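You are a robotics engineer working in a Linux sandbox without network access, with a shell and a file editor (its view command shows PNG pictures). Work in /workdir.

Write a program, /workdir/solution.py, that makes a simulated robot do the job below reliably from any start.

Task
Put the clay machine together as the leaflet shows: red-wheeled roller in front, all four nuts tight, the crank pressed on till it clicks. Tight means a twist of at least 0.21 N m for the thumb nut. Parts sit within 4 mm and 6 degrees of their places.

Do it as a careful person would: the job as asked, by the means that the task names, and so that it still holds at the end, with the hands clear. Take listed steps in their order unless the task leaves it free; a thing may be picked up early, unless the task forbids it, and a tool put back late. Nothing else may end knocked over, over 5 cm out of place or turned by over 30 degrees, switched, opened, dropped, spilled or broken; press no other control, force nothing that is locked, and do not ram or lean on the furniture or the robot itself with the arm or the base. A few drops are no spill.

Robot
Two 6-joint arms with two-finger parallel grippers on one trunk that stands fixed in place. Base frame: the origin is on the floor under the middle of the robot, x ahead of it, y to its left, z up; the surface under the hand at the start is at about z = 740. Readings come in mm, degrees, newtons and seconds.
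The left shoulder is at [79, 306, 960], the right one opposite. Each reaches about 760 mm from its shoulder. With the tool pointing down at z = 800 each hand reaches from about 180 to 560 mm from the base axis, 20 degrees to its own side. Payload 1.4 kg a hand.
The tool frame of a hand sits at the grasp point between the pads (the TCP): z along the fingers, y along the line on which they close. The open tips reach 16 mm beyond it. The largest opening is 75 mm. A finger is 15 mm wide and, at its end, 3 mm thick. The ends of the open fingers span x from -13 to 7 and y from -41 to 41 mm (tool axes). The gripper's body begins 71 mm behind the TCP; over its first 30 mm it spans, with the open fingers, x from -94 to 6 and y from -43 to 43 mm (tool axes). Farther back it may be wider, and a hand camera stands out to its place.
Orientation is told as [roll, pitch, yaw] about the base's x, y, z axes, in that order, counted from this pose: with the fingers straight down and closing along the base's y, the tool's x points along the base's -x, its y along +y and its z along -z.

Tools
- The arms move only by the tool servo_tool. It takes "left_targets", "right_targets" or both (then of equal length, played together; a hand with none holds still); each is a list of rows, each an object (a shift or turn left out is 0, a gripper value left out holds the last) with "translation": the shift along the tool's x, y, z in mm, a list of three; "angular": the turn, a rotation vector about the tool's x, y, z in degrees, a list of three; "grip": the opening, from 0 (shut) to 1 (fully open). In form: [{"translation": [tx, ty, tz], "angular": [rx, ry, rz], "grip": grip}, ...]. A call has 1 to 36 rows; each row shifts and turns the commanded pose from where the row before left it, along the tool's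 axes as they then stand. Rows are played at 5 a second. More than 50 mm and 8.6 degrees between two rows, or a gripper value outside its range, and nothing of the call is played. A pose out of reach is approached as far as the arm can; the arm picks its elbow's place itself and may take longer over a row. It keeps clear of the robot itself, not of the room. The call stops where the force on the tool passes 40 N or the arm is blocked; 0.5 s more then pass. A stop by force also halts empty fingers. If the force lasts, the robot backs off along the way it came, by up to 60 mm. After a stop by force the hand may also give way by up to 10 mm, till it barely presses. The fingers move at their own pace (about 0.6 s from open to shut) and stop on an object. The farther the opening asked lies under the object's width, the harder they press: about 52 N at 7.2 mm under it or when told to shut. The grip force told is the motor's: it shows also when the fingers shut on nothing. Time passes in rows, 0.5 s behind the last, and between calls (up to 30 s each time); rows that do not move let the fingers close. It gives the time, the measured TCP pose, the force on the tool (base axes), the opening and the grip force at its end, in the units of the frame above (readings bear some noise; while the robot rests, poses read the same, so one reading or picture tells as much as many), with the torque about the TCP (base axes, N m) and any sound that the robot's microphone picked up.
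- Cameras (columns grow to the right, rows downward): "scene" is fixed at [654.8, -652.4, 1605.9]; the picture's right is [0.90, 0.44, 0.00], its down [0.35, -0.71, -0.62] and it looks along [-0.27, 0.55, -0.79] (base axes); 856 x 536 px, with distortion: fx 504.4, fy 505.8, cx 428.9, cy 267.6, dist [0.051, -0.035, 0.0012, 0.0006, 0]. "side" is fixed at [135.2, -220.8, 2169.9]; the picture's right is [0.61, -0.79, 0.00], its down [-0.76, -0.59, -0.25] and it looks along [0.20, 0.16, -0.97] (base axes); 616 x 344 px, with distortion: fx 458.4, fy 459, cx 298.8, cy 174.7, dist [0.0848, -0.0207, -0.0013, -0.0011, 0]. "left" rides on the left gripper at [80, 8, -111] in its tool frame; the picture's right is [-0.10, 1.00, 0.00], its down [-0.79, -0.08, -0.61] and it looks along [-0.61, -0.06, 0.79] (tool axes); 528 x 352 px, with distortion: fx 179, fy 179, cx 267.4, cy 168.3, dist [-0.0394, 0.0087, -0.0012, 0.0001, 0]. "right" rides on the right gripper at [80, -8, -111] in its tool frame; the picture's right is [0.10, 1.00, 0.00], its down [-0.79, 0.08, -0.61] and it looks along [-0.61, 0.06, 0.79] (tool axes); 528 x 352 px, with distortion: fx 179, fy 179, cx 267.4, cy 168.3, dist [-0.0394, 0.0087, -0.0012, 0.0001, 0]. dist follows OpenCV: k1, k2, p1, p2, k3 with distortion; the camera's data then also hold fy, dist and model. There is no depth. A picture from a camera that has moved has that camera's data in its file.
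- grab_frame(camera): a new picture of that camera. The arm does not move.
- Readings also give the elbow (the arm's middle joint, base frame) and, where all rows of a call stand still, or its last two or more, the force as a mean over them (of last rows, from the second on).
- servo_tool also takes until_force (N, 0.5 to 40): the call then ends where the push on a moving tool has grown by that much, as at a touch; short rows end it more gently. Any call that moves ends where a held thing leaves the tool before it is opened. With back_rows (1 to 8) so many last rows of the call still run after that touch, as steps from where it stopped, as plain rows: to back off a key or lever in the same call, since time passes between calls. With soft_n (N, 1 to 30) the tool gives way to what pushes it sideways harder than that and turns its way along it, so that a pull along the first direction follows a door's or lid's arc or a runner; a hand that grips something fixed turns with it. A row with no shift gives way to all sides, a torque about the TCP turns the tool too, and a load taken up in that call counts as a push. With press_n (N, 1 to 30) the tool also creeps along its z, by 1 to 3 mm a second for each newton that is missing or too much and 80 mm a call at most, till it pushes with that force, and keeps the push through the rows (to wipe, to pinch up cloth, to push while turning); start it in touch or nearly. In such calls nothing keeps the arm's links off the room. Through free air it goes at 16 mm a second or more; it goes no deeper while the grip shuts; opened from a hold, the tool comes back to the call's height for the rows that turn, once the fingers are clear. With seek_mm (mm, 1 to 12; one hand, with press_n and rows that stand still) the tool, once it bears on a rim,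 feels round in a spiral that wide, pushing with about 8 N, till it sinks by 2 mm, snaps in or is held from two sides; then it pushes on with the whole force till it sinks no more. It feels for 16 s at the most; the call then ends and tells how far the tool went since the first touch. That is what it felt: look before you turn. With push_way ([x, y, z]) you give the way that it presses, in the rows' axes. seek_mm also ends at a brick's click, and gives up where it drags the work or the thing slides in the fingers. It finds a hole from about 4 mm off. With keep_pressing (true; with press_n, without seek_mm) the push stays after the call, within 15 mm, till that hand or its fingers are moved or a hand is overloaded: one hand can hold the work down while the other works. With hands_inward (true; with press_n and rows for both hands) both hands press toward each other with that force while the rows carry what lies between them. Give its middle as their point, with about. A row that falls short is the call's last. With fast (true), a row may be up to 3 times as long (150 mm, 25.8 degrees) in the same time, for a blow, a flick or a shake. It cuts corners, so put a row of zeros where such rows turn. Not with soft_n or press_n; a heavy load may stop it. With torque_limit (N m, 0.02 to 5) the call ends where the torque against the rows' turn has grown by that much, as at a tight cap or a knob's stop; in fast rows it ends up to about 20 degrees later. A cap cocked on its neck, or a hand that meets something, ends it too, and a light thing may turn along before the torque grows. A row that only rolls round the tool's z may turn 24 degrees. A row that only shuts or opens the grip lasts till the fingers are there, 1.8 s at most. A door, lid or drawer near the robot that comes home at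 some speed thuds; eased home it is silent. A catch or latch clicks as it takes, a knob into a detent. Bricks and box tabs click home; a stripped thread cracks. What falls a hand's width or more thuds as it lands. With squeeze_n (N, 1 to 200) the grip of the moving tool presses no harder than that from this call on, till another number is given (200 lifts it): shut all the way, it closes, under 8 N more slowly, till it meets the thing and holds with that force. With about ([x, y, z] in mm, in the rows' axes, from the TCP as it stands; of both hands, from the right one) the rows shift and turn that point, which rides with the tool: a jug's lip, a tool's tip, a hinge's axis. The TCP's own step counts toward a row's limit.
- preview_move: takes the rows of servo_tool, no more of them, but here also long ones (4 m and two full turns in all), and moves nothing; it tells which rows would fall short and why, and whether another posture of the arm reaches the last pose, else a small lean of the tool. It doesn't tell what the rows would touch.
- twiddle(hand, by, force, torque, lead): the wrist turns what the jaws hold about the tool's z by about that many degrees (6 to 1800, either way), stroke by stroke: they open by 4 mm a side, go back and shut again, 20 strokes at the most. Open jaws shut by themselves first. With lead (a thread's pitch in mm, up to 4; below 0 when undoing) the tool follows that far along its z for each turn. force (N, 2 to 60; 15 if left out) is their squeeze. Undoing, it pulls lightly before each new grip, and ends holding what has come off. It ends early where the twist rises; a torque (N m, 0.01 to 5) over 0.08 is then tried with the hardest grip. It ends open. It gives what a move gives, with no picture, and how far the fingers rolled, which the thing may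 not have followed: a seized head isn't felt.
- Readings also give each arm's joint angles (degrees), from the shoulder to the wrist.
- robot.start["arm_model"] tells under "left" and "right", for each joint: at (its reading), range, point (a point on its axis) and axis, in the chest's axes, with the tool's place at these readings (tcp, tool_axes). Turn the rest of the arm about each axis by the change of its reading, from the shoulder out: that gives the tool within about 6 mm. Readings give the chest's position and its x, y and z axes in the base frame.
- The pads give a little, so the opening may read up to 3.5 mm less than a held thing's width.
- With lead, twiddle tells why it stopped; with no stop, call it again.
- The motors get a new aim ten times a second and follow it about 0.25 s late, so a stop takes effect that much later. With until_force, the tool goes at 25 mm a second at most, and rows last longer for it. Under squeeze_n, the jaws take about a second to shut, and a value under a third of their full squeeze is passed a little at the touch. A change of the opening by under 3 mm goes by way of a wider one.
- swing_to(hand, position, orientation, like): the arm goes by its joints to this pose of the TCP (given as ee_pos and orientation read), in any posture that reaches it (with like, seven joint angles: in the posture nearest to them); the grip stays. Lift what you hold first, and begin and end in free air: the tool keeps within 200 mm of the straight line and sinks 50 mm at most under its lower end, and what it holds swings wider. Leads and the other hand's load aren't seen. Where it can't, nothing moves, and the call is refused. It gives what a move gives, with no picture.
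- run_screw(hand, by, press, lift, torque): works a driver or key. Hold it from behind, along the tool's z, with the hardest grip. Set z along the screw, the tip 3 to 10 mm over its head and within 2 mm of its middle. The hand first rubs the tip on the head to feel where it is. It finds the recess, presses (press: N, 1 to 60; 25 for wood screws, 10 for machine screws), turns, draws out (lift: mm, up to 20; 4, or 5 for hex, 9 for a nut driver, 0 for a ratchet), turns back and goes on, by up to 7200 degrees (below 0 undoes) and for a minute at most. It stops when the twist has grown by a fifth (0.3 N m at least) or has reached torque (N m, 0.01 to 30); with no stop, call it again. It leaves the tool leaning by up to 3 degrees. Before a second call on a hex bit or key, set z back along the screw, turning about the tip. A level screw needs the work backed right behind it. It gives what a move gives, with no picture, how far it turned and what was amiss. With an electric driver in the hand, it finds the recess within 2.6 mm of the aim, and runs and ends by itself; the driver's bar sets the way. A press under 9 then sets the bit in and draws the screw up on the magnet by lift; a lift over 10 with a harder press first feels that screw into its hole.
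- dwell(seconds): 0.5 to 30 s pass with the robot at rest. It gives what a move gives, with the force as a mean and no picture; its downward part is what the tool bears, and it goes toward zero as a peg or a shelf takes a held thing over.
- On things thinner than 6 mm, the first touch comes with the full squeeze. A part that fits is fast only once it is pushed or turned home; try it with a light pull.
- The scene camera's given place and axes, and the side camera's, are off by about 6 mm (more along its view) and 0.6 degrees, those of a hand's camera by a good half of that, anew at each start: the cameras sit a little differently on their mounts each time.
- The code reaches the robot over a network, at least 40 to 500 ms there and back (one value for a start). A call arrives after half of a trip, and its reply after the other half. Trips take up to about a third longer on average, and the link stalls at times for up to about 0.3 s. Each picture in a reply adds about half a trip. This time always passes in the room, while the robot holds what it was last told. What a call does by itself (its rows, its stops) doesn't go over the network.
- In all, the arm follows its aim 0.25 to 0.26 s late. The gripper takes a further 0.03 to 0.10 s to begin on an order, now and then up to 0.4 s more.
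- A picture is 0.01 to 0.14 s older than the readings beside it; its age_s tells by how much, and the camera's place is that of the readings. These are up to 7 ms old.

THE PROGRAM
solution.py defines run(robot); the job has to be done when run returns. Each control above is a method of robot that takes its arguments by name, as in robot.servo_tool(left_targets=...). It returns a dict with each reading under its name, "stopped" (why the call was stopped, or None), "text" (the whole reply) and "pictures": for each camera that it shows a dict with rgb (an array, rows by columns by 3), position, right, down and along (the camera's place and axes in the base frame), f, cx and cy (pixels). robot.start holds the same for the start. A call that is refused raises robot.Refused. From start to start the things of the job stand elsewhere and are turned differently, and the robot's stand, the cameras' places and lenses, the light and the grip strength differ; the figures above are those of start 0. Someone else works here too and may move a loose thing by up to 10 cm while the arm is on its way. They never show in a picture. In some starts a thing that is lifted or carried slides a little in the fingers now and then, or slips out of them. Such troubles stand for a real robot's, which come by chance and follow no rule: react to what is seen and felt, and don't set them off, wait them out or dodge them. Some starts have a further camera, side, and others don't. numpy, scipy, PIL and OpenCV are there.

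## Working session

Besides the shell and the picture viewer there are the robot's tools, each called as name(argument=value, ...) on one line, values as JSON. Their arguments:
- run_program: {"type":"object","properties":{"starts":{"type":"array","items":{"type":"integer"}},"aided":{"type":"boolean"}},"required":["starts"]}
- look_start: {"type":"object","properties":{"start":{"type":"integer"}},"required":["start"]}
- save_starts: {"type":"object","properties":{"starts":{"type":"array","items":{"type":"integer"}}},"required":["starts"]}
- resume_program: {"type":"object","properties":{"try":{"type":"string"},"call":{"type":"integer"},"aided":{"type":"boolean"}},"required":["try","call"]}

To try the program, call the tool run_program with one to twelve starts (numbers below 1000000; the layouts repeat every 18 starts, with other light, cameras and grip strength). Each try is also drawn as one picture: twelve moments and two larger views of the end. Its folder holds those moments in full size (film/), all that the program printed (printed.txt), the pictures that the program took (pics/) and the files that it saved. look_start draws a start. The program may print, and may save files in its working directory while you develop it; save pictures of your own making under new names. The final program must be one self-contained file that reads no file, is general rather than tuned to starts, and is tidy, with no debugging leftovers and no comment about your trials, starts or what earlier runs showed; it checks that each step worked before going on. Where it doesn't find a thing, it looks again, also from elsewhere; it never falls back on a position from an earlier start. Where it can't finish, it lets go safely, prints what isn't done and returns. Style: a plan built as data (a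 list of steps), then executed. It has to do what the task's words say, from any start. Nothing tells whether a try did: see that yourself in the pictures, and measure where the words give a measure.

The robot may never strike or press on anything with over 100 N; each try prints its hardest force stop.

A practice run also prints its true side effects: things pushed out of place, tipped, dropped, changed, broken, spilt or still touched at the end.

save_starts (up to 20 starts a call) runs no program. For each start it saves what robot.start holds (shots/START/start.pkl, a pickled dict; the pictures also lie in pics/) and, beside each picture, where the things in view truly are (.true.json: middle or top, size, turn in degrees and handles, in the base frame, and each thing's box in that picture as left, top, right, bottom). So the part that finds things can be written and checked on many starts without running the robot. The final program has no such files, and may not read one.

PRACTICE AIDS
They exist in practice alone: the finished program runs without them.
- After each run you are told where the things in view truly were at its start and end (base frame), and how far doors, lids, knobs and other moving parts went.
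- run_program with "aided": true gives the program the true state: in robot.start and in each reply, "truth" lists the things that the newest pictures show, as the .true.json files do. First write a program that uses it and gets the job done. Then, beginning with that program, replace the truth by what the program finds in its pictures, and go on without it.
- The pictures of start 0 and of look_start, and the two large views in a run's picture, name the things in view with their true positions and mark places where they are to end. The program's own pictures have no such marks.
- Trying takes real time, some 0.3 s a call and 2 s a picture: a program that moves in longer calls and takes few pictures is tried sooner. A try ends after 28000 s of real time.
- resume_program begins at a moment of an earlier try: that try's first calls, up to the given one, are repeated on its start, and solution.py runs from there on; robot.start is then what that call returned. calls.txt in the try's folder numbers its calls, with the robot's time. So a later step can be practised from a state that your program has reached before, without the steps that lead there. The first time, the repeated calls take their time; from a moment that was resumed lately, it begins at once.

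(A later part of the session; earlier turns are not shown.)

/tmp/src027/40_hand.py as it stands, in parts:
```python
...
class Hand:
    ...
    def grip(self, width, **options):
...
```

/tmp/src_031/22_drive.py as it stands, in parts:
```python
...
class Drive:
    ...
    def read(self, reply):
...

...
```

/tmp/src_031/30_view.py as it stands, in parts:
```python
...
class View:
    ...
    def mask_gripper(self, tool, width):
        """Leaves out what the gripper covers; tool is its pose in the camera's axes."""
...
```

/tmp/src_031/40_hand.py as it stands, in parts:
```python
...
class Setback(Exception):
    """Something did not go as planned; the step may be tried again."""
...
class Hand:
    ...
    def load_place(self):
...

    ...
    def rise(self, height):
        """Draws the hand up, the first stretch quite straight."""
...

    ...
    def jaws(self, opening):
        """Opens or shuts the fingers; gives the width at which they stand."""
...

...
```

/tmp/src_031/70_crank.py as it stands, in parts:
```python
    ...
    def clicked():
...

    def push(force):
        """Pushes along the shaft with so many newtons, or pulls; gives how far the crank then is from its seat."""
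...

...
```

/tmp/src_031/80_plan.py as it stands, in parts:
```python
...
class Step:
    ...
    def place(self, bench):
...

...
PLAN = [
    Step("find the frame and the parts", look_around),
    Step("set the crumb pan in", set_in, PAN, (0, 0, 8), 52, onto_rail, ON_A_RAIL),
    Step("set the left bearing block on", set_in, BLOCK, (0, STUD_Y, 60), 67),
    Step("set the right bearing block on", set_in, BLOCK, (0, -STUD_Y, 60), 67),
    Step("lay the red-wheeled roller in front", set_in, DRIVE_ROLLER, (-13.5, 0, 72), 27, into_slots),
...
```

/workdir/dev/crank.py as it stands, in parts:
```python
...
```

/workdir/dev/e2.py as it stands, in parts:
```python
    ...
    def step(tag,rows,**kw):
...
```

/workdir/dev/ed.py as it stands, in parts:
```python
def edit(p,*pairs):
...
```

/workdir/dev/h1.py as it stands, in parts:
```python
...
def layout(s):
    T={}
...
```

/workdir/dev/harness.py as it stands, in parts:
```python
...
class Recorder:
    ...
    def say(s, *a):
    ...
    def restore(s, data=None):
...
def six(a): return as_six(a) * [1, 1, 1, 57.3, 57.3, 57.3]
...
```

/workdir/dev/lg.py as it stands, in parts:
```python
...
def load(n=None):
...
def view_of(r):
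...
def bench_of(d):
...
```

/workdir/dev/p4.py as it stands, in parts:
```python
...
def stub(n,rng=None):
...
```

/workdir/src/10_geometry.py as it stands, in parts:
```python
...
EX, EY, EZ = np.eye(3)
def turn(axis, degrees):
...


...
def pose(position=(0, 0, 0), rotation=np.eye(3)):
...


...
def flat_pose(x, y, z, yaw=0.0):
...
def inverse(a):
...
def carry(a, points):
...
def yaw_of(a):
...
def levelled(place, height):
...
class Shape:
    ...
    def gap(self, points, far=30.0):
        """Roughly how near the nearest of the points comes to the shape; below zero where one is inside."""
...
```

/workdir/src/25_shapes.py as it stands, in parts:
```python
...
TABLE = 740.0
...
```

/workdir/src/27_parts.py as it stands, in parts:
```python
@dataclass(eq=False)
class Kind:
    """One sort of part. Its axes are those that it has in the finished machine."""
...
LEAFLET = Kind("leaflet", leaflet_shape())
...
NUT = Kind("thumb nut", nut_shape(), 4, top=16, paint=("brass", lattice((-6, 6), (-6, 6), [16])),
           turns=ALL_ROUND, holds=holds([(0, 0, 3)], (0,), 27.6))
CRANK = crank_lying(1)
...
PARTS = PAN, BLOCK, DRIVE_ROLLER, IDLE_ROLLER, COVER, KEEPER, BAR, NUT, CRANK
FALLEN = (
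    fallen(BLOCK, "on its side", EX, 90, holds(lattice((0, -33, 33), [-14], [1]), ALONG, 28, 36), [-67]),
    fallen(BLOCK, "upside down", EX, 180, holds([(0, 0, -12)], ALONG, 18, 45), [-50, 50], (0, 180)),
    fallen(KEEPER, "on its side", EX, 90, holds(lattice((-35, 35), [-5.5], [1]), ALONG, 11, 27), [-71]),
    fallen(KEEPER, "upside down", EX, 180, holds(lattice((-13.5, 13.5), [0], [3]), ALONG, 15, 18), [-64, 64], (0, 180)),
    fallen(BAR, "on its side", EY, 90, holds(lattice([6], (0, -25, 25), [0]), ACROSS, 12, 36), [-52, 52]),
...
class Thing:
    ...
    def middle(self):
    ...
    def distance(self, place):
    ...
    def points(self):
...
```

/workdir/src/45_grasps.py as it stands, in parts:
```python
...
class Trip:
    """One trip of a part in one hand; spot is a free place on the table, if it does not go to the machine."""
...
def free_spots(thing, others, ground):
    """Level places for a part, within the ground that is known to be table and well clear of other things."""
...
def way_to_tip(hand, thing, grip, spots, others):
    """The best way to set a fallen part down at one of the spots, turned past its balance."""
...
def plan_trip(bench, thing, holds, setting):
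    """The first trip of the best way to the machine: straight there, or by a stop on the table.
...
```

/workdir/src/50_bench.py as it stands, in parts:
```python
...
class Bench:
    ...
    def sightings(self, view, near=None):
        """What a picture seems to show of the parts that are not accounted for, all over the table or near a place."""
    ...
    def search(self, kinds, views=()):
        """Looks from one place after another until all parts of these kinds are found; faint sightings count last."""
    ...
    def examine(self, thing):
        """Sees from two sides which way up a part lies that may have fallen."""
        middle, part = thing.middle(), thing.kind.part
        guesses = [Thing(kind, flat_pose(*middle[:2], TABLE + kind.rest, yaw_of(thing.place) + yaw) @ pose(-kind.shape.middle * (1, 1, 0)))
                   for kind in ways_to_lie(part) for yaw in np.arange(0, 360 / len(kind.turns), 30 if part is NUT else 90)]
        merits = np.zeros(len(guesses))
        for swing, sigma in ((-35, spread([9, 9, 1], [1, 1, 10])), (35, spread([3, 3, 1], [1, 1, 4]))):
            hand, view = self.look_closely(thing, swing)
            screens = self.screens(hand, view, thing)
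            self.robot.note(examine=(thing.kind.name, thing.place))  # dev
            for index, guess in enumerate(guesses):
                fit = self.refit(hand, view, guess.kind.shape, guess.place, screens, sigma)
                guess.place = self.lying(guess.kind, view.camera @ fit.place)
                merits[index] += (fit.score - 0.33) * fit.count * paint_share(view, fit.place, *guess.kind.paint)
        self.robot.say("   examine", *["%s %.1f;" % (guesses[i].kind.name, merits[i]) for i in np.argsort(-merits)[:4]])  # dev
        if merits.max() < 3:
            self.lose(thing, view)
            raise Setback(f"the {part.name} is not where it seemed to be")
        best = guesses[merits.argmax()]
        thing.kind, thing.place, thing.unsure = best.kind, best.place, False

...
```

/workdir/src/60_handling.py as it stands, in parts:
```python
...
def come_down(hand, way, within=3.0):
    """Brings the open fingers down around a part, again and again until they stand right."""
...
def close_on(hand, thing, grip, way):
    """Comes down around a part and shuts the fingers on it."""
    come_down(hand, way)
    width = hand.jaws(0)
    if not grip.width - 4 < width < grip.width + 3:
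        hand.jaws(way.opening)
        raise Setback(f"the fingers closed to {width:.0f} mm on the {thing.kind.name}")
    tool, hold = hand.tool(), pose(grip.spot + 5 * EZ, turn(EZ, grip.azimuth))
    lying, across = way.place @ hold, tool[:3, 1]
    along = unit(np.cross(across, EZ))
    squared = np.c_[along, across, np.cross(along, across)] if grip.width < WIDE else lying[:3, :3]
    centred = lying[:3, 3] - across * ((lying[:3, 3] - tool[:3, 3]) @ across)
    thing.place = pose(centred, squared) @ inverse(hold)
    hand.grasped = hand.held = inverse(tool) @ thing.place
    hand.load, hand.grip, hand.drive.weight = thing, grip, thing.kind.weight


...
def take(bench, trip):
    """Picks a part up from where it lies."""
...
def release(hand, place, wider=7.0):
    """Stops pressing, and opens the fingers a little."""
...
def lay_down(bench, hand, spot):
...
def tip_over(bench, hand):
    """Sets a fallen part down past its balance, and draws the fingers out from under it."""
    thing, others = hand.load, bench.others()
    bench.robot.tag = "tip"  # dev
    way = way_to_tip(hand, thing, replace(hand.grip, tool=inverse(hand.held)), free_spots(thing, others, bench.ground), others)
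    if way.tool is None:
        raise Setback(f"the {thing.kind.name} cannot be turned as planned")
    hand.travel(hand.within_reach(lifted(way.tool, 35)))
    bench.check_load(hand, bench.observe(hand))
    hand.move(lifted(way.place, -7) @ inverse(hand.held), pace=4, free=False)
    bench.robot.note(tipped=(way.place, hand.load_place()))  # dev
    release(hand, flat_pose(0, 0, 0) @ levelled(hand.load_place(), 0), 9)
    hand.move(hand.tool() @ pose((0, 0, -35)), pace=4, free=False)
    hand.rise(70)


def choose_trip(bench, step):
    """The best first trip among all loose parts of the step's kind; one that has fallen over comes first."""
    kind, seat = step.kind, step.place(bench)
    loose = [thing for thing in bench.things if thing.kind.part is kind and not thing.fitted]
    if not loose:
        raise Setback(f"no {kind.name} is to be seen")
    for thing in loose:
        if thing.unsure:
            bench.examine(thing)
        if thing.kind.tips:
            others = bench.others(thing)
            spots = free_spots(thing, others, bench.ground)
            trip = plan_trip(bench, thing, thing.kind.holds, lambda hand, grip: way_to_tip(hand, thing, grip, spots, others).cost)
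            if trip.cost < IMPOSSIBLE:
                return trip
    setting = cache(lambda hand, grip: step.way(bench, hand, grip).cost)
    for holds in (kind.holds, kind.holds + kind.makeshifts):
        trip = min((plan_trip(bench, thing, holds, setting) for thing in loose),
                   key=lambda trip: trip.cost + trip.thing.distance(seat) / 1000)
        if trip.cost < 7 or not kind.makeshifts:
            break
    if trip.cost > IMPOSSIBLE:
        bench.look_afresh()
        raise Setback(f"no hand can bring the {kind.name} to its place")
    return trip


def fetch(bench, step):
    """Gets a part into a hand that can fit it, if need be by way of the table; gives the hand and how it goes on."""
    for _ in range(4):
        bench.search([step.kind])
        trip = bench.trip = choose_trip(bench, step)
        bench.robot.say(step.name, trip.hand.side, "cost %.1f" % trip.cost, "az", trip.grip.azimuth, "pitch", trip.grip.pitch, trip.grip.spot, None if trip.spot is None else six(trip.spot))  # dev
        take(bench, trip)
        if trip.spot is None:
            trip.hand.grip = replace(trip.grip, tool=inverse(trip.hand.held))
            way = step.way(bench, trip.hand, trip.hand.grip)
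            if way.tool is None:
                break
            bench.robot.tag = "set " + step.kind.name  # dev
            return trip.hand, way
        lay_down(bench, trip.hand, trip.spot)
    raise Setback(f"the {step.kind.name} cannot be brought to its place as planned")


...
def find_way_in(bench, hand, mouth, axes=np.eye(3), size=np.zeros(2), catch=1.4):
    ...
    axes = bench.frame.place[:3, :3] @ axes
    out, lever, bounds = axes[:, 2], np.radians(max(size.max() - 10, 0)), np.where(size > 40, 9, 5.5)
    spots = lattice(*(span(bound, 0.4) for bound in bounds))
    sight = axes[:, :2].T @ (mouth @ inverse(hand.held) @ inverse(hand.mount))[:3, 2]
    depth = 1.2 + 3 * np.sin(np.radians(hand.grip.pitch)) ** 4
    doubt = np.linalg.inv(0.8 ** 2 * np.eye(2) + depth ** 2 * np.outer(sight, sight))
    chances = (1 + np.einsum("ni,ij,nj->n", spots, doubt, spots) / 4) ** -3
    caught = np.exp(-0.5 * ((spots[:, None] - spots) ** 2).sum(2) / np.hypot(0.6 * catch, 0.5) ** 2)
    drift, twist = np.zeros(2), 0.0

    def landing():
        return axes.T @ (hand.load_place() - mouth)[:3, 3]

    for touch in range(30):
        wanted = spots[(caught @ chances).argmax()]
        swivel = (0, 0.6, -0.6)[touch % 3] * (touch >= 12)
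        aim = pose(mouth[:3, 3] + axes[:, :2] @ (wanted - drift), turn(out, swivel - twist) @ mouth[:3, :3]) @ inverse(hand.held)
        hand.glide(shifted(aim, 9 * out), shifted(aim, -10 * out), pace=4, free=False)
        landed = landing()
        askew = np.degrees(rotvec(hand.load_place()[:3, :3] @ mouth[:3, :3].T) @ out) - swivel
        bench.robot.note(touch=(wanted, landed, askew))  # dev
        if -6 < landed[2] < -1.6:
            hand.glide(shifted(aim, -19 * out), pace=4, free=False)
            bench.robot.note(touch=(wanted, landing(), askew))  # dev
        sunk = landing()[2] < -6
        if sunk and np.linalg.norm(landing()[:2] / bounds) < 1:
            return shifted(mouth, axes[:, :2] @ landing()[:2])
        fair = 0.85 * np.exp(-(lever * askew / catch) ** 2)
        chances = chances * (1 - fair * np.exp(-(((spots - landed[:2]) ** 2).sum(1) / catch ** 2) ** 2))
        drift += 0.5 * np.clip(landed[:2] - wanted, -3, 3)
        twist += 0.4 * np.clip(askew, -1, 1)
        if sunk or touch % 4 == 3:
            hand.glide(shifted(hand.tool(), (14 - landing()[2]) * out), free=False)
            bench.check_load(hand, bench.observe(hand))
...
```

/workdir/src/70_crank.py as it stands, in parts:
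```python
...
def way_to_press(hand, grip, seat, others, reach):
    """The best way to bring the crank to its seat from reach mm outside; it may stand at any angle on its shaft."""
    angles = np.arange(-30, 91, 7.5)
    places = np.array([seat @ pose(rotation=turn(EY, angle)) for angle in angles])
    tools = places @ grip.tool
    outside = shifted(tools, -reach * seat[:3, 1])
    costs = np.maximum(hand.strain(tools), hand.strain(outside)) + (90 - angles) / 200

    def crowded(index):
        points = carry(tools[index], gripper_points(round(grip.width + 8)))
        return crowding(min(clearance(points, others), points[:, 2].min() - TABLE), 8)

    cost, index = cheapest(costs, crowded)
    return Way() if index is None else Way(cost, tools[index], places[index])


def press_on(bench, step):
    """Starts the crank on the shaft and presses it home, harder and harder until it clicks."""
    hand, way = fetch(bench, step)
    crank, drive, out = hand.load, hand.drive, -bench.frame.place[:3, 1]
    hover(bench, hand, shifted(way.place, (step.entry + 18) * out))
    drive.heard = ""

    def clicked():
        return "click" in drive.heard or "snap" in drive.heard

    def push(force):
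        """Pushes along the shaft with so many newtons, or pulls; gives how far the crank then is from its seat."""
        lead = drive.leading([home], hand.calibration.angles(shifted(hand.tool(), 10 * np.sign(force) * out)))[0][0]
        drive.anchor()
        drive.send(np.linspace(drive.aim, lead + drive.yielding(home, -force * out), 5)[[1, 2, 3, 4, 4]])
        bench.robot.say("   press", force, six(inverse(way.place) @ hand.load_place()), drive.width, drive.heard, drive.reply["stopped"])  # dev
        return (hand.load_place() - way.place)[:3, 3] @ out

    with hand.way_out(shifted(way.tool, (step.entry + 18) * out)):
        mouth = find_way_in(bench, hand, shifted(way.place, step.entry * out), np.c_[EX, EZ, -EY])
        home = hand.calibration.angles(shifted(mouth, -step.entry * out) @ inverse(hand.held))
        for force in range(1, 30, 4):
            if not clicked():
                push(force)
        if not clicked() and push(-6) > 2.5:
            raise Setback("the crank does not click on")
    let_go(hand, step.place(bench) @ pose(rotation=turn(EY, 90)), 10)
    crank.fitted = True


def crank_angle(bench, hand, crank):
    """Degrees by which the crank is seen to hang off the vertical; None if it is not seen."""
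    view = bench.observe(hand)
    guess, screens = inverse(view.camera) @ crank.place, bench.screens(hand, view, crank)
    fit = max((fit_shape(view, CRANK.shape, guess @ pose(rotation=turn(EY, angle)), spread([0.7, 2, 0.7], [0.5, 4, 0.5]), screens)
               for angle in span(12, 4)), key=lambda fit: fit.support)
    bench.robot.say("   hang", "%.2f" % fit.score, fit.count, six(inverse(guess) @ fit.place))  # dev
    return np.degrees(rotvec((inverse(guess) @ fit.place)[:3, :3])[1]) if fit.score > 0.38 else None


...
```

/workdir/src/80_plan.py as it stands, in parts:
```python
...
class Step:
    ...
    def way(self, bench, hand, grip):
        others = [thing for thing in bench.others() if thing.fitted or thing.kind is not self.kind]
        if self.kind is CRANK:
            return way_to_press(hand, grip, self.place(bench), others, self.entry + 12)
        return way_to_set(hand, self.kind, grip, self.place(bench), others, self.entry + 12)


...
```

```bash
cd /workdir; cat > /tmp/e4.py <<'EOF'
exec(open('/workdir/dev/ed.py').read())
edit('src/27_parts.py',
('''@dataclass(eq=False)
class Thing:''','''def lying_around(kind, middle, yaw):
    """The place of a part that lies on the table with its middle over a point."""
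    return flat_pose(*middle[:2], TABLE + kind.rest, yaw) @ pose(-kind.shape.middle * (1, 1, 0))


@dataclass(eq=False)
class Thing:'''))
edit('src/50_bench.py',
('''        middle, part = thing.middle(), thing.kind.part
        guesses = [Thing(kind, flat_pose(*middle[:2], TABLE + kind.rest, yaw_of(thing.place) + yaw) @ pose(-kind.shape.middle * (1, 1, 0)))
                   for kind in ways_to_lie(part) for yaw in np.arange(0, 360 / len(kind.turns), 30 if part is NUT else 90)]
''','''        part = thing.kind.part
        guesses = [Thing(kind, lying_around(kind, thing.middle(), yaw_of(thing.place) + yaw)) for kind in ways_to_lie(part)
                   for yaw in np.arange(0, 360 / len(kind.turns), 30 if part is NUT else 90)]
'''))
edit('src/60_handling.py',
('''    release(hand, flat_pose(0, 0, 0) @ levelled(hand.load_place(), 0), 9)
''','''    thing.unsure, tipped = True, hand.load_place()
    release(hand, lying_around(thing.kind, carry(tipped, thing.kind.shape.middle), yaw_of(tipped)), 9)
'''),
('''    for holds in (kind.holds, kind.holds + kind.makeshifts):
        trip = min((plan_trip(bench, thing, holds, setting) for thing in loose),
                   key=lambda trip: trip.cost + trip.thing.distance(seat) / 1000)
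''','''    for makeshift in (False, True):
        trips = [plan_trip(bench, thing, thing.kind.holds + thing.kind.makeshifts * makeshift, setting)
                 for thing in loose if not thing.kind.tips]
        trip = min(trips, key=lambda trip: trip.cost + trip.thing.distance(seat) / 1000, default=Trip(np.inf))
'''),
(('''    for _ in range(4):
        bench.search([step.kind])''','''    raise Setback(f"the {step.kind.name} cannot be brought to its place as planned")'''),
'''    for _ in range(8):
        bench.search([step.kind])
        trip = bench.trip = choose_trip(bench, step)
        bench.robot.say(step.name, trip.thing.kind.name, trip.hand.side, "cost %.1f" % trip.cost, "az", trip.grip.azimuth, "pitch", trip.grip.pitch, trip.grip.spot, None if trip.spot is None else six(trip.spot))  # dev
        take(bench, trip)
        hand = trip.hand
        hand.grip = replace(trip.grip, tool=inverse(hand.held))
        if trip.spot is not None:
            lay_down(bench, hand, trip.spot)
        elif trip.thing.kind.tips:
            tip_over(bench, hand)
        else:
            way = step.way(bench, hand, hand.grip)
            if way.tool is None:
                break
            bench.robot.tag = "set " + step.kind.name  # dev
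            return hand, way
'''),
('''    way = way_to_tip(hand, thing, replace(hand.grip, tool=inverse(hand.held)), free_spots(thing, others, bench.ground), others)
''','''    way = way_to_tip(hand, thing, hand.grip, free_spots(thing, others, bench.ground), others)
'''),
('''    drift, twist = np.zeros(2), 0.0

    def landing():''','''    drift, twist, rim = np.zeros(2), 0.0, -1.0

    def landing():'''),
('''        if -6 < landed[2] < -1.6:
''','''        deep, rim = np.clip(rim - 6, -6, -4), max(rim, landed[2])
        if deep < landed[2] < -1.6:
'''),
('''        sunk = landing()[2] < -6
''','''        sunk = landing()[2] < deep
'''))
edit('src/80_plan.py',
('''thing.fitted or thing.kind is not self.kind]''','''thing.fitted or thing.kind.part is not self.kind]'''))
edit('src/70_crank.py',
('''    angles = np.arange(-30, 91, 7.5)
    places = np.array([seat @ pose(rotation=turn(EY, angle)) for angle in angles])
''','''    angles = np.arange(-30, 91, 7.5)
    places = np.array([seat @ pose(rotation=turn(EY, angle * np.sign(grip.spot[0]))) for angle in angles])
'''),
('''    crank.fitted = True
''','''    crank.kind, crank.fitted = CRANK, True
'''),
('''            if not clicked():
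                push(force)
''','''            if not clicked() and push(force) < -7 and not clicked():
                raise Setback("the crank has missed the shaft")
'''),
('''if fit.score > 0.38 else None''','''if fit.score > 0.38 and fit.count > 80 else None'''),
('''        come_down(hand, way)
        hand.jaws(grip.width + 1)
        hand.jaws(way.opening)
        hand.rise(60)
''','''        come_down(hand, way, 1.5)
        hand.jaws(grip.width + 1)
        hand.jaws(way.opening)
        hand.rise(60)
        if angle is None:
            break
'''))
EOF
python /tmp/e4.py; sed -n '/^def fetch/,/^# ----/p' src/60_handling.py; cat dev/ed.py; cat dev/lg.py; cat dev/mk.sh; cat dev/harness.py 2>/dev/null | head -120
```

```text
def fetch(bench, step):
    """Gets a part into a hand that can fit it, if need be by way of the table; gives the hand and how it goes on."""
    for _ in range(8):
        bench.search([step.kind])
        trip = bench.trip = choose_trip(bench, step)
        bench.robot.say(step.name, trip.thing.kind.name, trip.hand.side, "cost %.1f" % trip.cost, "az", trip.grip.azimuth, "pitch", trip.grip.pitch, trip.grip.spot, None if trip.spot is None else six(trip.spot))  # dev
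        take(bench, trip)
        hand = trip.hand
        hand.grip = replace(trip.grip, tool=inverse(hand.held))
        if trip.spot is not None:
            lay_down(bench, hand, trip.spot)
        elif trip.thing.kind.tips:
            tip_over(bench, hand)
        else:
            way = step.way(bench, hand, hand.grip)
            if way.tool is None:
                break
            bench.robot.tag = "set " + step.kind.name  # dev
            return hand, way
    raise Setback(f"the {step.kind.name} cannot be brought to its place as planned")


# ---------------------------------------------------------------- fitting parts into the machine
def edit(p,*pairs):
    p='/workdir/'+p; s=open(p).read()
    for a,b in pairs:
        if isinstance(a,tuple):
            i=s.index(a[0]); a=s[i:s.index(a[1],i) if a[1] else None]
        assert s.count(a)==1,(p,a,s.count(a)); s=s.replace(a,b)
    open(p,'w').write(s)
exec(open('/workdir/dev/env.py').read()); exec(open('/workdir/dev/truth.py').read()); exec(open('/workdir/dev/harness.py').read())
def load(n=None):
    d='/workdir/runs/%s'%n if os.path.isdir('/workdir/runs/%s'%n) else sorted(glob.glob('/workdir/runs/%s*'%(n or '')))[-1]; st,L=pickle.load(open(d+'/log.pkl','rb')); return d,st,L
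def brief(L,a=0,b=None):
    for r in L[a:b]:
        if r['call']=='grab_frame': print(r['n'],r['tag'],'pic',r['args']['camera'],np.round(r.get('frame',0),2),r.get('part',(0,0,0))[:3],r.get('load',(0,0,0))[:3]); continue
        h='left' if 'left_targets' in r['args'] or r['args'].get('hand')=='left' else 'right'
        print(r['n'],r['tag'],h[0],len(r['args'].get(h+'_targets',[])),'t%.1f'%r['time_s'],r[h+'_ee_pos'],np.array(r[h+'_joint angles'])[JOINTS],r[h+'_width'],r[h+'_contact_force'],r['stopped'] or '')
def view_of(r):
    v=View(next(iter(r['pictures'].values())))
    if 'camera' in r: v.camera=r['camera']
    return v
def show(L,idx,F,extra=(),box=None,k=3,cols=2,out='v/a.png',size=None,gain=1.2):
    ims=[]
    for i in idx:
        r=next(x for x in L if x['n']==i); v=view_of(r); items=[]
        if 'load' in r: items.append((KINDS[r['load'][0]].shape,r['mount']@r['load'][3]))
        if 'part' in r: items.append((KINDS[r['part'][0]].shape,inverse(v.camera)@r['part'][3]))
        if F is not None: items.append((FRAME.shape,inverse(v.camera)@F))
        items+=[(s,inverse(v.camera)@T) for s,T in extra]
        ims.append(overlay(v,items,box=box,k=k,size=size,gain=gain))
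    sheet(ims,cols,out)
class Rb: start=None; Refused=None
def bench_of(d):
    f=sorted(glob.glob(d+'/ck_*.pkl'),key=os.path.getmtime)[-1]; return Recorder(Rb).restore(open(f,'rb').read())[0]
def true_frame(st,L):
    """true frame pose from fitted blocks / truth list"""
    for r in L[::-1]:
        B=[t for t in r.get('truth',[]) if t['name']=='bearing block' and abs(t['centre'][2]-814)<1]
        if len(B)==2:
            a,b=sorted([np.array(t['centre']) for t in B],key=lambda c:c[1]); v=b-a
            return flat_pose(*((a+b)/2)[:2],TABLE,np.degrees(np.arctan2(v[1],v[0]))-90)
def centre(k): return (k.shape.low+k.shape.high)/2
#!/bin/bash
# [CK=path/ck_x.pkl] mk.sh [extra files]: dev build
cd /workdir; (for f in src/*.py; do cat $f; echo; echo; done; cat dev/truth.py "$@" dev/harness.py
[ -n "$CK" ] && python -c "import base64,zlib;print('CHECKPOINT=%r'%base64.b64encode(zlib.compress(open('$CK','rb').read())))") > solution.py; python -c "import ast;ast.parse(open('solution.py').read())"

# ---- dev harness
import pickle, time, traceback, io, base64, zlib
_G = globals()
class _P(pickle.Pickler):
    def persistent_id(s, o):
        if isinstance(o, Recorder): return ('robot',)
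        if isinstance(o, Kind): return ('name', next(k for k, v in _G.items() if v is o))
        if isinstance(o, type) and _G.get(o.__name__) is o and o.__module__ == Kind.__module__: return ('name', o.__name__)
class Recorder:
    def __init__(s, robot):
        s.robot, s.start, s.Refused, s.log, s.tag, s.base = robot, robot.start, robot.Refused, [], '', 0
    def __getattr__(s, name):
        if name.startswith('__'): raise AttributeError(name)
        def call(**kw):
            rep = getattr(s.robot, name)(**kw)
            s.log.append(dict(rep, call=name, args=kw, tag=s.tag, n=s.base + len(s.log) + 1))
            return rep
        return call
    def note(s, **kw):
        if s.log: s.log[-1].update(kw)
    def say(s, *a):
        with open('said.txt', 'a') as f: print('[%d]' % (s.base + len(s.log)), *a, file=f)
    def save(s): pickle.dump((s.start, s.log), open('log.pkl', 'wb'))
    def checkpoint(s, name, state):
        f = io.BytesIO(); n = s.base + len(s.log); _P(f).dump((n, state)); open('ck_%s.pkl' % name, 'wb').write(f.getvalue()); s.say('checkpoint', name, 'call', n)
    def restore(s, data=None):
        class U(pickle.Unpickler):
            def persistent_load(u, p): return s if p[0] == 'robot' else _G[p[1]]
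        s.base, state = U(io.BytesIO(data or zlib.decompress(base64.b64decode(CHECKPOINT)))).load(); return state
np.set_printoptions(precision=2, suppress=True, linewidth=200)
def six(a): return as_six(a) * [1, 1, 1, 57.3, 57.3, 57.3]
if 'run' in _G:
    _run = run
    def run(robot):
        rec = Recorder(robot)
        try: _run(rec)
        finally: rec.save()
```

```bash
cd /workdir; cat dev/p4.py; cat dev/mock.py; python dev/crank.py 'runs/031_*' | head -60
```

```text
# offline planner test on all layouts
exec(open('/workdir/dev/lg.py').read())
FR=json.load(open('dev/frames.json'))
Bench.look_afresh=lambda s:None
def stub(n,rng=None):
    st=pickle.load(open('shots/%d/start.pkl'%n,'rb')); T={}
    for f in glob.glob('shots/%d/pics/*.true.json'%n):
        j=json.load(open(f)); j=j if isinstance(j,list) else j['things']
        for t in j: T[t['name'],tuple(t['centre'])]=t
    class R: start=st
    b=Bench.__new__(Bench); b.robot=Recorder(type('R',(),dict(start=st,Refused=None))); b.hands=[]
    for side in('left','right'):
        h=Hand.__new__(Hand); h.side=side; h.drive=Drive(b.robot,side); h.linkage=h.drive.linkage; h.calibration=Calibration(h.linkage,pose((500,0,TABLE))); h.load=None; h.mount=inverse(View(st["pictures"][side]).camera)@read_pose(st,side)
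        if rng is not None: h.calibration.values=h.calibration.USUAL+rng.normal(size=30)*h.calibration.SPREAD*np.r_[[.4]*6,[.7]*24]
        b.hands.append(h)
    f=FR[str(n)] if isinstance(FR,dict) else FR[n]
    F=flat_pose(403,460,TABLE,45) if n==3 else flat_pose(510 if f[0]<535 else 560,round((f[1]+10)/50)*50-10,TABLE)
    b.frame=Thing(FRAME,F,True); 
    cf='/tmp/leaf%d.npy'%n
    if not os.path.exists(cf): np.save(cf,leaflet_in([View(p) for k,p in st['pictures'].items() if k in('scene','side')],F))
    b.things=[b.frame,Thing(LEAFLET,np.load(cf)@pose((-8,0,0)),True)]+true_things(T.values()); b.phantoms=[]; b.failed_trips=[]
    b.hands=[h for h in b.hands if h.distance(F[:3,3])<760]
    b.ground=ConvexHull(np.vstack([t.points()[:,:2] for t in b.things if t.kind is not LEAFLET]))
    R=[t.place for t in b.things if t.kind in ROLLERS]; b.things+=[Thing(SHOULDERS,pose((0,0,960)),True),Thing(ROLLER_REST,flat_pose(*np.mean(R,0)[:2,3],TABLE,yaw_of(R[0])),True)]
    return b
if __name__=='__main__':
  for n in map(int,sys.argv[2:]):
    b=stub(n,np.random.default_rng(int(sys.argv[1])+n) if int(sys.argv[1]) else None); out=[]; t0=time.time()
    for s in PLAN:
        txt=''
        if s.action is tighten:
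            nut=min((t for t in b.things if t.kind is NUT),key=lambda t:t.distance(s.place(b)))
            try: h,g,f,l=best_stroke(b,nut,s.place(b)); f-l<70 and out.append('%s stroke %d'%(s.name[12:-4],f-l))
            except Setback: out.append(s.name+' NOSTROKE')
        if s.kind is None or s.action is tighten: continue
        for k in range(4):
            try: trip=choose_trip(b,s)
            except Setback as e:
                ts=[t for t in b.things if t.kind is s.kind and not t.fitted]; txt+=' FAIL%s'%[tuple(six(t.place)[[0,1,5]].round().astype(int).tolist()) for t in ts]
                if ts: ts[0].place=b.frame.place@pose(s.seat); ts[0].fitted=True
                break
            txt+=' %s%.1f'%(trip.hand.side[0],trip.cost)
            if trip.spot is None: trip.thing.place=b.frame.place@pose(s.seat); trip.thing.fitted=True; break
            trip.thing.place=trip.spot
        if 'FAIL' in txt or k>0 or trip.cost>3: out.append(' '.join(s.name.replace('roller keeper','keeper').replace('bearing ','').split()[2:4])+txt)
    print(n,'t%.0f'%(time.time()-t0),'; '.join(out),flush=True)
# dry run of the whole plan on an ideal robot without pictures: python dev/mock.py layout...
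exec(open('/workdir/dev/p4.py').read().split("if __name__")[0])
class Fake:
    class Refused(Exception): pass
    def __init__(s,st): s.start=st; s.state=dict(st); s.T={k:read_pose(st,k) for k in('left','right')}; s.rows=0; s.calls=0; s.b=None; s.worst=(99,)
    def reply(s,side,**kw):
        T=s.T[side]; s.calls+=1; s.state.update({side+'_ee_pos':T[:3,3].tolist(),side+'_orientation':Rotation.from_matrix(T[:3,:3]*[-1,1,-1]).as_euler('xyz',degrees=True).tolist(),'stopped':None,'heard':None,side+'_ft_torque':[0,0,.1]}); s.state.update(kw); return dict(s.state)
    def servo_tool(s,left_targets=None,right_targets=None,torque_limit=None):
        side='left' if left_targets else 'right'; rows=left_targets or right_targets; assert len(rows)<=36; b=s.b; h=next(h for h in b.hands if h.side==side)
        if torque_limit and b.trip.thing.place[2,3]<TABLE+111.6: return s.reply(side,stopped='torque',**{side+'_ft_torque':[0,0,-.4]})
        for r in rows:
            s.T[side]=s.T[side]@nudge(np.r_[r['translation'],np.radians(r['angular'])]); s.rows+=1
            if 'grip' in r: s.state[side+'_width']=r['grip']*75 or (b.trip or h).grip.width
            if CHECK:
                T=h.calibration.tool(h.linkage.solve(s.T[side]),h.drive.slack); P=carry(T,gripper_points(round(s.state[side+'_width'])))
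                for o in b.others(b.trip.thing if b.trip else None):
                    g=o.gap(P[P[:,2]>T[2,3]+25])
                    if h.load is not None and not b.robot.tag.startswith('set'): g=min(g,o.gap(carry(T@h.held,h.load.kind.shape.points[::4])))
                    if g<0 and o.kind is not ROLLER_REST: HITS[b.robot.tag,o.kind.name]=min(round(g),HITS.get((b.robot.tag,o.kind.name),0))
        return s.reply(side,heard='snap' if b.robot.tag=='set crank' and len(rows)==5 else None)
    def swing_to(s,hand,position,orientation,like): s.T[hand]=read_pose({hand+'_ee_pos':position,hand+'_orientation':orientation},hand); return s.reply(hand)
class V0: camera=np.eye(4)
Bench.look_afresh=lambda s:None; Bench.observe=lambda s,h:V0; Bench.locate=lambda *a:True; Bench.check_load=lambda *a:True
Bench.measure=lambda s,h,v,t,p=():Fit(t.place,score=.7,count=100); Bench.overview=lambda s:{}
CHECK=True; crank_angle=lambda *a:5
os.chdir('/workdir')
for n in map(int,sys.argv[1:]):
    b=stub(n,np.random.default_rng(int(os.environ['S'])+n) if os.environ.get('S') else None); f=Fake(pickle.load(open('shots/%d/start.pkl'%n,'rb'))); b.robot.robot=f; b.robot.Refused=f.Refused; f.b=b; HITS={}; b.trip=None; t0=time.time()
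    b.robot.say=(lambda *a:(print(*a),a[0]=='SETBACK' and traceback.print_exc(-3))) if os.environ.get('V') else lambda *a:None; b.robot.checkpoint=lambda *a:None
    for h in b.hands: h.robot=b.robot; h.parked=np.array([-45,-12,107,69,90,0.]); h.drive.lag*=0; h.drive.leading=(lambda d:lambda path,start:([a for a in path],np.zeros(6)))(h.drive); h.drive.resting=lambda a:a
    _B=Bench; Bench=lambda robot:b; PLAN[0].action=lambda *a:None
    _run(b.robot); Bench=_B
    print(n,'calls',f.calls,'rows',f.rows,'t%.0f'%(time.time()-t0),HITS,flush=True)
```

```bash
cd /workdir; for d in runs/030_* runs/031_*; do echo -n "$(basename $d): "; grep "   press" $d/said.txt | sed -E 's/.*press (-?[0-9]+) \[ *([-0-9.]+) +([-0-9.]+) +([-0-9.]+).*\] ([0-9.]+) (.*)/\1:\3\/\6/' | cut -c1-22 | tr '\n' ' '; echo; done
```

```text
030_start200: 1:2.27/ None 5:5.53/snap None 
030_start201: 1:-0.31/ None 5:4.38/snap None 
030_start203: 1:1.68/ None 5:6.87/snap None 
030_start204: 1:3.46/ None 5:5.89/snap None 
030_start205: 1:0.02/ None 5:5.59/snap None 
030_start206: 1:3.82/ None 5:6.63/snap None 
030_start207: 1:3.08/ None 5:6.07/snap None 
030_start208: 1:2.59/ None 5:7.06/snap None 
030_start210: 1:2.58/ None 5:6.18/snap None 
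030_start213: 1:2.91/ None 5:5.45/snap None 
030_start214: 1:3.02/ None 5:6.38/snap None 
030_start215: 1:3.07/ None 5:5.87/snap None 
031_start306: 1:2.05/ None 5:4.37/ None 9:6.16/ None 13:7.53/ None 17:9.52/ None 21:11.22/ None 25:13.08/ None 29:6.71/ stopped in ro -6:-37.76/ None 
031_start307: 1:2.29/ None 5:5.49/snap None 
031_start309: 1:2.9/ None 5:5.29/snap None 
031_start310: 1:1.22/ None 5:6.64/snap None 
031_start311: 1:2.02/ None 5:6.32/snap None 
031_start312: 1:3.5/ None 5:5.63/snap None 
031_start313: 1:-1.24/ None 5:5.47/snap None 
031_start315: 1:0.71/ None 5:6.03/snap None 
031_start316: 1:4.28/ None 5:7.23/snap None 
031_start317: 
031_start319: 1:3.04/ None 5:6.48/snap None 
031_start320: 
```

```bash
cd /workdir; sed -i 's/push(force) < -7 and/push(force) < -9 and/' src/70_crank.py
cat > dev/p7.py <<'EOF'
# feasibility of righting each fallen kind: python dev/p7.py layout...
exec(open('/workdir/dev/p4.py').read().split("if __name__")[0])
for n in map(int,sys.argv[1:]):
    b=stub(n); rng=np.random.default_rng(n)
    for kind in FALLEN:
        out=[]; t0=time.time()
        old=next(t for t in b.things if t.kind is kind.part); 
        step=next(s for s in PLAN if s.kind is kind.part)
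        for k in range(4):
            th=Thing(kind,lying_around(kind,old.middle(),rng.uniform(0,360)))
            things=b.things; b.things=[t for t in things if t.kind is not kind.part]+[th]
            try:
                trip=choose_trip(b,step); out.append('%s%.1f%s az%d p%d'%(trip.hand.side[0],trip.cost,'' if trip.spot is None else '*',trip.grip.azimuth,trip.grip.pitch))
            except Setback: out.append('FAIL')
            b.things=things
        print(n,'%-32s'%kind.name,' | '.join(out),'t%.1f'%((time.time()-t0)/4),flush=True)
EOF
python dev/p7.py 0 11
```

```text
0 bearing block on its side        l1.6 az180 p7 | l1.4 az0 p7 | l1.4 az0 p7 | l1.4 az0 p7 t7.7
0 bearing block upside down        l0.3 az0 p22 | l0.3 az0 p15 | l0.3 az0 p15 | l0.3 az0 p22 t6.8
0 roller keeper on its side        r8.1* az180 p45 | r9.1* az0 p45 | r11.1* az0 p45 | r10.2* az0 p30 t14.5
0 roller keeper upside down        r7.9* az180 p45 | r6.0 az0 p37 | r8.9* az0 p45 | r7.0* az0 p45 t16.9
0 tie bar on its side              r1.3 az90 p7 | r1.3 az90 p7 | r1.2 az-90 p15 | r1.2 az-90 p15 t9.2
0 thumb nut leaning                l2.5 az0 p0 | l2.8 az0 p0 | l0.5 az180 p22 | l0.5 az180 p22 t5.8
0 thumb nut on its edge            l1.2 az180 p30 | l0.8 az180 p30 | l3.8* az0 p22 | l3.9* az0 p15 t9.3
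0 thumb nut upside down            l0.9 az0 p37 | l0.9 az0 p37 | l0.9 az0 p37 | l0.9 az0 p37 t6.6
0 drive cover on its back          l4.9 az-90 p30 | l7.9* az90 p22 | l5.2 az-90 p15 | l5.0 az-90 p30 t6.8
0 drive cover on its face          l4.5 az90 p22 | l4.7 az90 p22 | l4.7 az90 p22 | l7.7* az-90 p22 t6.2
0 drive cover on its left side     l5.2 az180 p37 | l5.1 az180 p37 | l5.2 az180 p37 | l5.1 az180 p37 t5.2
0 drive cover on its right side    l8.1* az180 p22 | l5.1 az0 p37 | l5.2 az0 p37 | l7.8* az180 p22 t8.5
0 crank                            r1.7 az0 p22 | r1.9 az0 p22 | r2.2 az0 p22 | r2.5 az0 p15 t1.1
11 bearing block on its side        l3.7 az0 p7 | l2.9 az180 p7 | l2.9 az180 p7 | l3.7 az0 p7 t7.6
11 bearing block upside down        l0.2 az0 p22 | l0.2 az0 p22 | l0.2 az0 p22 | l0.2 az0 p22 t7.8
11 roller keeper on its side        l7.4* az0 p30 | l7.5* az180 p37 | l6.3 az0 p0 | l7.4* az180 p30 t15.1
Still running in the background as job /tmp/bash_jobs.1000/2d10458e1cdb (pid 7990).
```

```bash
cd /workdir; kill -- -$(cat /tmp/bash_jobs.1000/2d10458e1cdb/pid) 2>/dev/null; cat dev/truth.py; cat > /tmp/t1.py <<'EOF'
exec(open('/workdir/dev/lg.py').read())
for n,name in(('031_start317','tie bar'),('031_start320','crank'),('029_start114','drive cover')):
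    d,st,L=load(n); last=None
    for r in L:
        for t in r.get('truth',[]):
            if t['name']==name: last=(r['n'],t)
    print(n,len(L),last)
    print(open(d+'/said.txt').read()[-900:])
EOF
python /tmp/t1.py
```

```text
KINDS={k.name:k for k in (PAN,BLOCK,DRIVE_ROLLER,IDLE_ROLLER,COVER,KEEPER,BAR,NUT,CRANK)}
def true_things(truth):
    out=[]
    for t in truth:
        k=KINDS.get(t['name'])
        if k is None: continue
        yaw=t['yaw']+{'crumb pan':90,'bearing block':90,'roller keeper':90,'tie bar':90,'drive cover':90}.get(k.name,0)
        off={'drive roller':(0,3,0),'idle roller':(0,-7.5,0),'crank':(-24.5,29,0)}.get(k.name,(0,0,0))
        out.append(Thing(k,flat_pose(*t['centre'][:2],TABLE+k.rest,yaw)@pose(off)))
    return out
GOALS=[(PAN,(0,0,7),55),(BLOCK,(0,75,58),70),(BLOCK,(0,-75,58),70),(DRIVE_ROLLER,(-13.5,0,69),40),(IDLE_ROLLER,(13.5,0,69),40),(COVER,(0,103.5,7),80),
 (KEEPER,(0,75,86),42),(KEEPER,(0,-75,86),42),(BAR,(37,0,97),30),(BAR,(-37,0,97),30)]+[(NUT,(x,y,109),18) for x in(37,-37) for y in(75,-75)]
031_start317 853 (853, {'name': 'tie bar', 'centre': [547.0, 139.0, 846.0], 'size': [172.0, 18.0, 12.0], 'yaw': -90.0, 'tilt': 0, 'foot_top_z': [840.0, 852.0]})
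2.3 az 90 pitch 37.5 [  0.  -25.    1.5] None
[426] SETBACK set the front tie bar on the fingers closed to 11 mm on the tie bar
[530] SETBACK set the front tie bar on no hand can bring the tie bar to its place
[554] SETBACK set the front tie bar on no hand can bring the tie bar to its place
[554] set the front tie bar on right cost 2.4 az -90 pitch 37.5 [ 0.  25.   1.5] None
[564] SETBACK set the front tie bar on the fingers closed to 11 mm on the tie bar
[626] SETBACK set the front tie bar on no hand can bring the tie bar to its place
[688] SETBACK set the front tie bar on no hand can bring the tie bar to its place
[728] SETBACK set the front tie bar on no hand can bring the tie bar to its place
[787] SETBACK set the front tie bar on no hand can bring the tie bar to its place
[849] SETBACK set the front tie bar on no hand can bring the tie bar to its place
[849] checkpoint end call 849

031_start320 1217 (1217, {'name': 'crank', 'centre': [483.0, -284.0, 750.0], 'size': [70.0, 21.0, 58.0], 'yaw': -10.0, 'tilt': 90, 'foot_top_z': [739.0, 761.0]})
 [0. 0. 3.] None
[741] checkpoint 18 call 741
[819]    tight 0.0 0.29000000000000004
[819] checkpoint 19 call 819
[819] press the crank on right cost 2.0 az 0 pitch 22.5 [ 25. -23.  -6.] None
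[829] SETBACK press the crank on the right arm was stopped (stopped in row 10 (right hand): the held thing left the tool; the commanded pose is now the measured one)
[877] SETBACK press the crank on no crank is to be seen
[919] SETBACK press the crank on no crank is to be seen
[961] SETBACK press the crank on no crank is to be seen
[1003] SETBACK press the crank on no crank is to be seen
[1045] SETBACK press the crank on no crank is to be seen
[1087] SETBACK press the crank on no crank is to be seen
[1129] SETBACK press the crank on no crank is to be seen
[1171] SETBACK press the crank on no crank is to be seen
[1213] SETBACK press the crank on no crank is to be seen
[1213] checkpoint end call 1213

029_start114 354 (354, {'name': 'drive cover', 'centre': [480.0, 41.0, 766.0], 'size': [33.0, 66.0, 103.0], 'yaw': -82.0, 'tilt': 80, 'foot_top_z': [740.0, 793.0]})
[137] checkpoint 6 call 137
[137] set the drive cover on left cost 1.1 az 0 pitch 37.5 [ 0.   2.  89.5] None
[147] SETBACK set the drive cover on the left arm was stopped (stopped in row 9 (left hand): the held thing left the tool; the commanded pose is now the measured one)
[175] SETBACK set the drive cover on no drive cover is to be seen
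[197] SETBACK set the drive cover on no drive cover is to be seen
[219] SETBACK set the drive cover on no drive cover is to be seen
[241] SETBACK set the drive cover on no drive cover is to be seen
[263] SETBACK set the drive cover on no drive cover is to be seen
[285] SETBACK set the drive cover on no drive cover is to be seen
[307] SETBACK set the drive cover on no drive cover is to be seen
[329] SETBACK set the drive cover on no drive cover is to be seen
[351] SETBACK set the drive cover on no drive cover is to be seen
[351] checkpoint end call 351
```

```bash
cd /workdir; cat > dev/r1.py <<'EOF'
# recognition of fallen parts in logged pictures: r1.py RUN KIND FIRST LAST
exec(open('/workdir/dev/lg.py').read())
d,st,L=load(sys.argv[1]); part=globals()[sys.argv[2]]; b=bench_of(d); b.upset={part}; b.phantoms=[]
b.things=[t for t in b.things if t.fitted or t.kind is not part]
for h in b.hands: h.load=None
for r in L[int(sys.argv[3])-1:int(sys.argv[4])]:
    if r['call']!='grab_frame': continue
    v=view_of(r); cam=r['args']['camera']
    if cam in b.fixed: v.camera=b.fixed[cam]
    elif 'mount' in r: v.mask_gripper(r['mount'],40)
    t0=time.time(); S=sorted(b.sightings(v),key=lambda s:-s[0])
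    print(r['n'],cam,'t%.1f'%(time.time()-t0),'; '.join('%s %.2f %s %.0f'%(t.kind.name,m,t.middle()[:2].round(),yaw_of(t.place)) for m,t in S[:4]))
print([t for t in L[-1].get('truth',[]) if t['name']==part.name])
EOF
python dev/r1.py 031_start317 BAR 400 470; python dev/r1.py 031_start320 CRANK 829 860; python dev/r1.py 029_start114 COVER 147 175
```

```text
401 scene t1.9 tie bar on its side 0.18 [721. 235.] -169; tie bar on its side 0.14 [705. 313.] -168; tie bar on its side 0.13 [698. 346.] -168
402 side t1.5 tie bar on its side 0.39 [ 505. -285.] 21; tie bar 0.33 [ 510. -286.] 21; tie bar on its side 0.29 [717. 299.] -168; tie bar on its side 0.28 [723. 269.] -169
405 left t1.3 tie bar on its side 0.13 [722. 246.] -168; tie bar on its side 0.12 [711. 299.] -168; tie bar on its side 0.12 [705. 331.] -169; tie bar 0.10 [759. 664.] 129
408 left t0.9 
413 right t1.3 tie bar 0.18 [710. 320.] 11; tie bar on its side 0.11 [703. 334.] -163
416 right t1.2 tie bar on its side 0.06 [334. 564.] -90; tie bar on its side 0.05 [395. 565.] 91
419 right t1.1 tie bar on its side 0.40 [ 506. -289.] 21; tie bar on its side 0.37 [ 496. -261.] 21; tie bar on its side 0.35 [ 514. -309.] 21; tie bar 0.16 [ 509. -288.] 21
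421 right t1.3 tie bar on its side 0.42 [ 505. -286.] 21; tie bar on its side 0.36 [ 496. -261.] 21; tie bar on its side 0.34 [ 513. -305.] 21; tie bar 0.11 [ 510. -289.] 21
426 right t1.1 tie bar on its side 0.38 [ 510. -287.] -160; tie bar on its side 0.33 [ 516. -304.] 20; tie bar on its side 0.32 [ 499. -258.] 20; tie bar 0.12 [ 517. -298.] 20
429 scene t1.8 tie bar on its side 0.13 [714. 271.] -169; tie bar on its side 0.12 [701. 332.] -168
430 side t1.5 tie bar on its side 0.40 [ 509. -284.] 21; tie bar on its side 0.29 [727. 247.] -169; tie bar on its side 0.28 [722. 273.] -169; tie bar 0.19 [ 510. -285.] 24
433 right t1.1 tie bar 0.18 [722. 262.] 12; tie bar 0.18 [737. 186.] 11; tie bar 0.16 [725. 243.] 12; tie bar on its side 0.13 [722. 210.] 12
438 left t1.1 tie bar on its side 0.14 [717. 272.] -168; tie bar on its side 0.13 [723. 242.] -168; tie bar on its side 0.13 [708. 317.] -168; tie bar 0.10 [772. 675.] 130
441 left t0.9 
446 right t1.1 
449 right t1.1 
452 right t1.1 tie bar on its side 0.46 [ 507. -284.] 20; tie bar on its side 0.35 [ 501. -269.] -160; tie bar on its side 0.31 [ 517. -312.] 20; tie bar 0.11 [ 505. -283.] 20
457 left t1.0 tie bar on its side 0.14 [778. 652.] -47; tie bar on its side 0.13 [717. 279.] 12; tie bar on its side 0.12 [740. 171.] 12; tie bar 0.08 [776. 655.] 134
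460 left t1.1 tie bar on its side 0.16 [719. 248.] -168; tie bar on its side 0.14 [712. 285.] -168
465 right t1.2 tie bar on its side 0.21 [719. 248.] 11; tie bar on its side 0.19 [724. 219.] 11; tie bar on its side 0.18 [729. 196.] 11; tie bar 0.04 [720. 201.] 12
468 right t1.1 tie bar 0.18 [731. 229.] 11; tie bar on its side 0.11 [733. 167.] 11; tie bar 0.05 [725. 176.] 11
[{'name': 'tie bar', 'centre': [497.0, -281.0, 749.0], 'size': [172.0, 18.0, 12.0], 'yaw': -71.0, 'tilt': 90, 'foot_top_z': [740.0, 758.0]}, {'name': 'tie bar', 'centre': [547.0, 139.0, 846.0], 'size': [172.0, 18.0, 12.0], 'yaw': -90.0, 'tilt': 0, 'foot_top_z': [840.0, 852.0]}]
835 right t0.8 
838 scene t1.6 crank 0.04 [ 487. -288.] 174
839 side t1.6 crank 0.37 [ 487. -291.] 171; crank 0.14 [ 485. -286.] 154; crank 0.04 [ 537. -300.] 172
842 right t1.4 crank 0.30 [ 486. -292.] 169
847 left t0.9 
850 left t0.8 
855 right t1.5 crank 0.10 [ 485. -291.] 164; crank 0.05 [ 488. -296.] 177
858 right t1.1 crank 0.13 [ 485. -293.] 169
[{'name': 'crank', 'centre': [483.0, -284.0, 750.0], 'size': [70.0, 21.0, 58.0], 'yaw': -10.0, 'tilt': 90, 'foot_top_z': [739.0, 761.0]}]
153 left t2.6 
155 scene t4.9 drive cover on its face 0.19 [472.  37.] -8; drive cover on its face 0.15 [475.  55.] 172; drive cover on its left side 0.07 [504.  48.] -98; drive cover on its right side 0.04 [503.  49.] 82
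156 side t4.2 drive cover on its face 0.29 [481.  38.] -2; drive cover on its face 0.23 [481.  56.] 178; drive cover on its back 0.11 [482.  57.] -3; drive cover on its right side 0.06 [488.  25.] 90
158 left t4.0 drive cover on its face 0.11 [480.  35.] -3; drive cover on its face 0.06 [481.  53.] 177
160 left t4.0 drive cover on its face 0.13 [483.  51.] -180
163 right t2.4 
165 right t3.9 drive cover on its face 0.08 [482.  55.] -177
168 left t3.0 drive cover on its right side 0.04 [486.  41.] 90
170 left t3.8 drive cover on its face 0.11 [483.  55.] -180; drive cover on its face 0.05 [487.  54.] 89
173 right t3.6 
175 right t2.9 
[{'name': 'drive cover', 'centre': [480.0, 41.0, 766.0], 'size': [33.0, 66.0, 103.0], 'yaw': -82.0, 'tilt': 80, 'foot_top_z': [740.0, 793.0]}]
```

```bash
cd /workdir; cat > /tmp/t2.py <<'EOF'
exec(open('/workdir/dev/lg.py').read())
import glob
for d in sorted(glob.glob('runs/03[01]_*')):
    b=Recorder(Rb).restore(open(d+'/ck_1.pkl','rb').read())[0]
    Lf=next(t for t in b.things if t.kind is LEAFLET); P=[t for t in b.things if t.kind in PARTS]
    g=min((Lf.kind.shape.gap(carry(inverse(Lf.place),t.points()),200),t.kind.name) for t in P)
    far=max((min(h.distance(t.place[:3,3]) for h in b.hands),t.kind.name) for t in P)
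    print(d[-8:],int(d[-3:])%18,'leaf',six(Lf.place)[[0,1,5]].round(),'gap %.0f %s'%g,'far %.0f %s'%far, [round(Lf.kind.shape.gap(carry(inverse(Lf.place),Thing(FALLEN[4],lying_around(FALLEN[4],np.array(p),11)).points()),200)) for p in ((722,262,0),(717,299,0),(737,186,0))] if '317' in d else '')
EOF
python /tmp/t2.py
```

```text
start200 2 leaf [797.  25.   6.] gap 92 roller keeper far 572 roller keeper 
start201 3 leaf [629. 680.  54.] gap 52 bearing block far 546 crank 
start203 5 leaf [811. -10.   0.] gap 66 crank far 688 drive cover 
start204 6 leaf [809.   0.   3.] gap 71 roller keeper far 610 roller keeper 
start205 7 leaf [824.  43.  -7.] gap 27 tie bar far 632 roller keeper 
start206 8 leaf [ 834. -213.    9.] gap 80 crank far 580 thumb nut 
start207 9 leaf [ 844. -234.    0.] gap 38 roller keeper far 644 roller keeper 
start208 10 leaf [806. 143.   1.] gap 34 tie bar far 653 tie bar 
start210 12 leaf [833. -77.   7.] gap 62 thumb nut far 663 thumb nut 
start213 15 leaf [827. 123.   0.] gap 42 roller keeper far 605 roller keeper 
start214 16 leaf [819.  51.  10.] gap 54 roller keeper far 610 roller keeper 
start215 17 leaf [858. -79.  13.] gap 60 thumb nut far 619 thumb nut 
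start306 0 leaf [858. -87.  -5.] gap 40 roller keeper far 660 roller keeper 
start307 1 leaf [ 883. -188.   -1.] gap 53 tie bar far 642 roller keeper 
start309 3 leaf [646. 679.  54.] gap 50 bearing block far 558 crank 
start310 4 leaf [833. 128. -10.] gap 37 tie bar far 628 crank 
start311 5 leaf [808.   2.  -0.] gap 72 crank far 690 drive cover 
start312 6 leaf [817.  -8.   3.] gap 56 roller keeper far 628 roller keeper 
start313 7 leaf [827.  50.  -7.] gap 33 tie bar far 626 roller keeper 
start315 9 leaf [ 857. -239.    2.] gap 49 roller keeper far 633 roller keeper 
start316 10 leaf [795. 128.   1.] gap 32 tie bar far 639 tie bar 
start317 11 leaf [834. 250.  11.] gap 39 thumb nut far 613 tie bar [5, 3, 5]
start319 13 leaf [805.  74.  -3.] gap 47 bearing block far 605 roller keeper 
start320 14 leaf [ 771. -127.    7.] gap 41 thumb nut far 643 bearing block 
```

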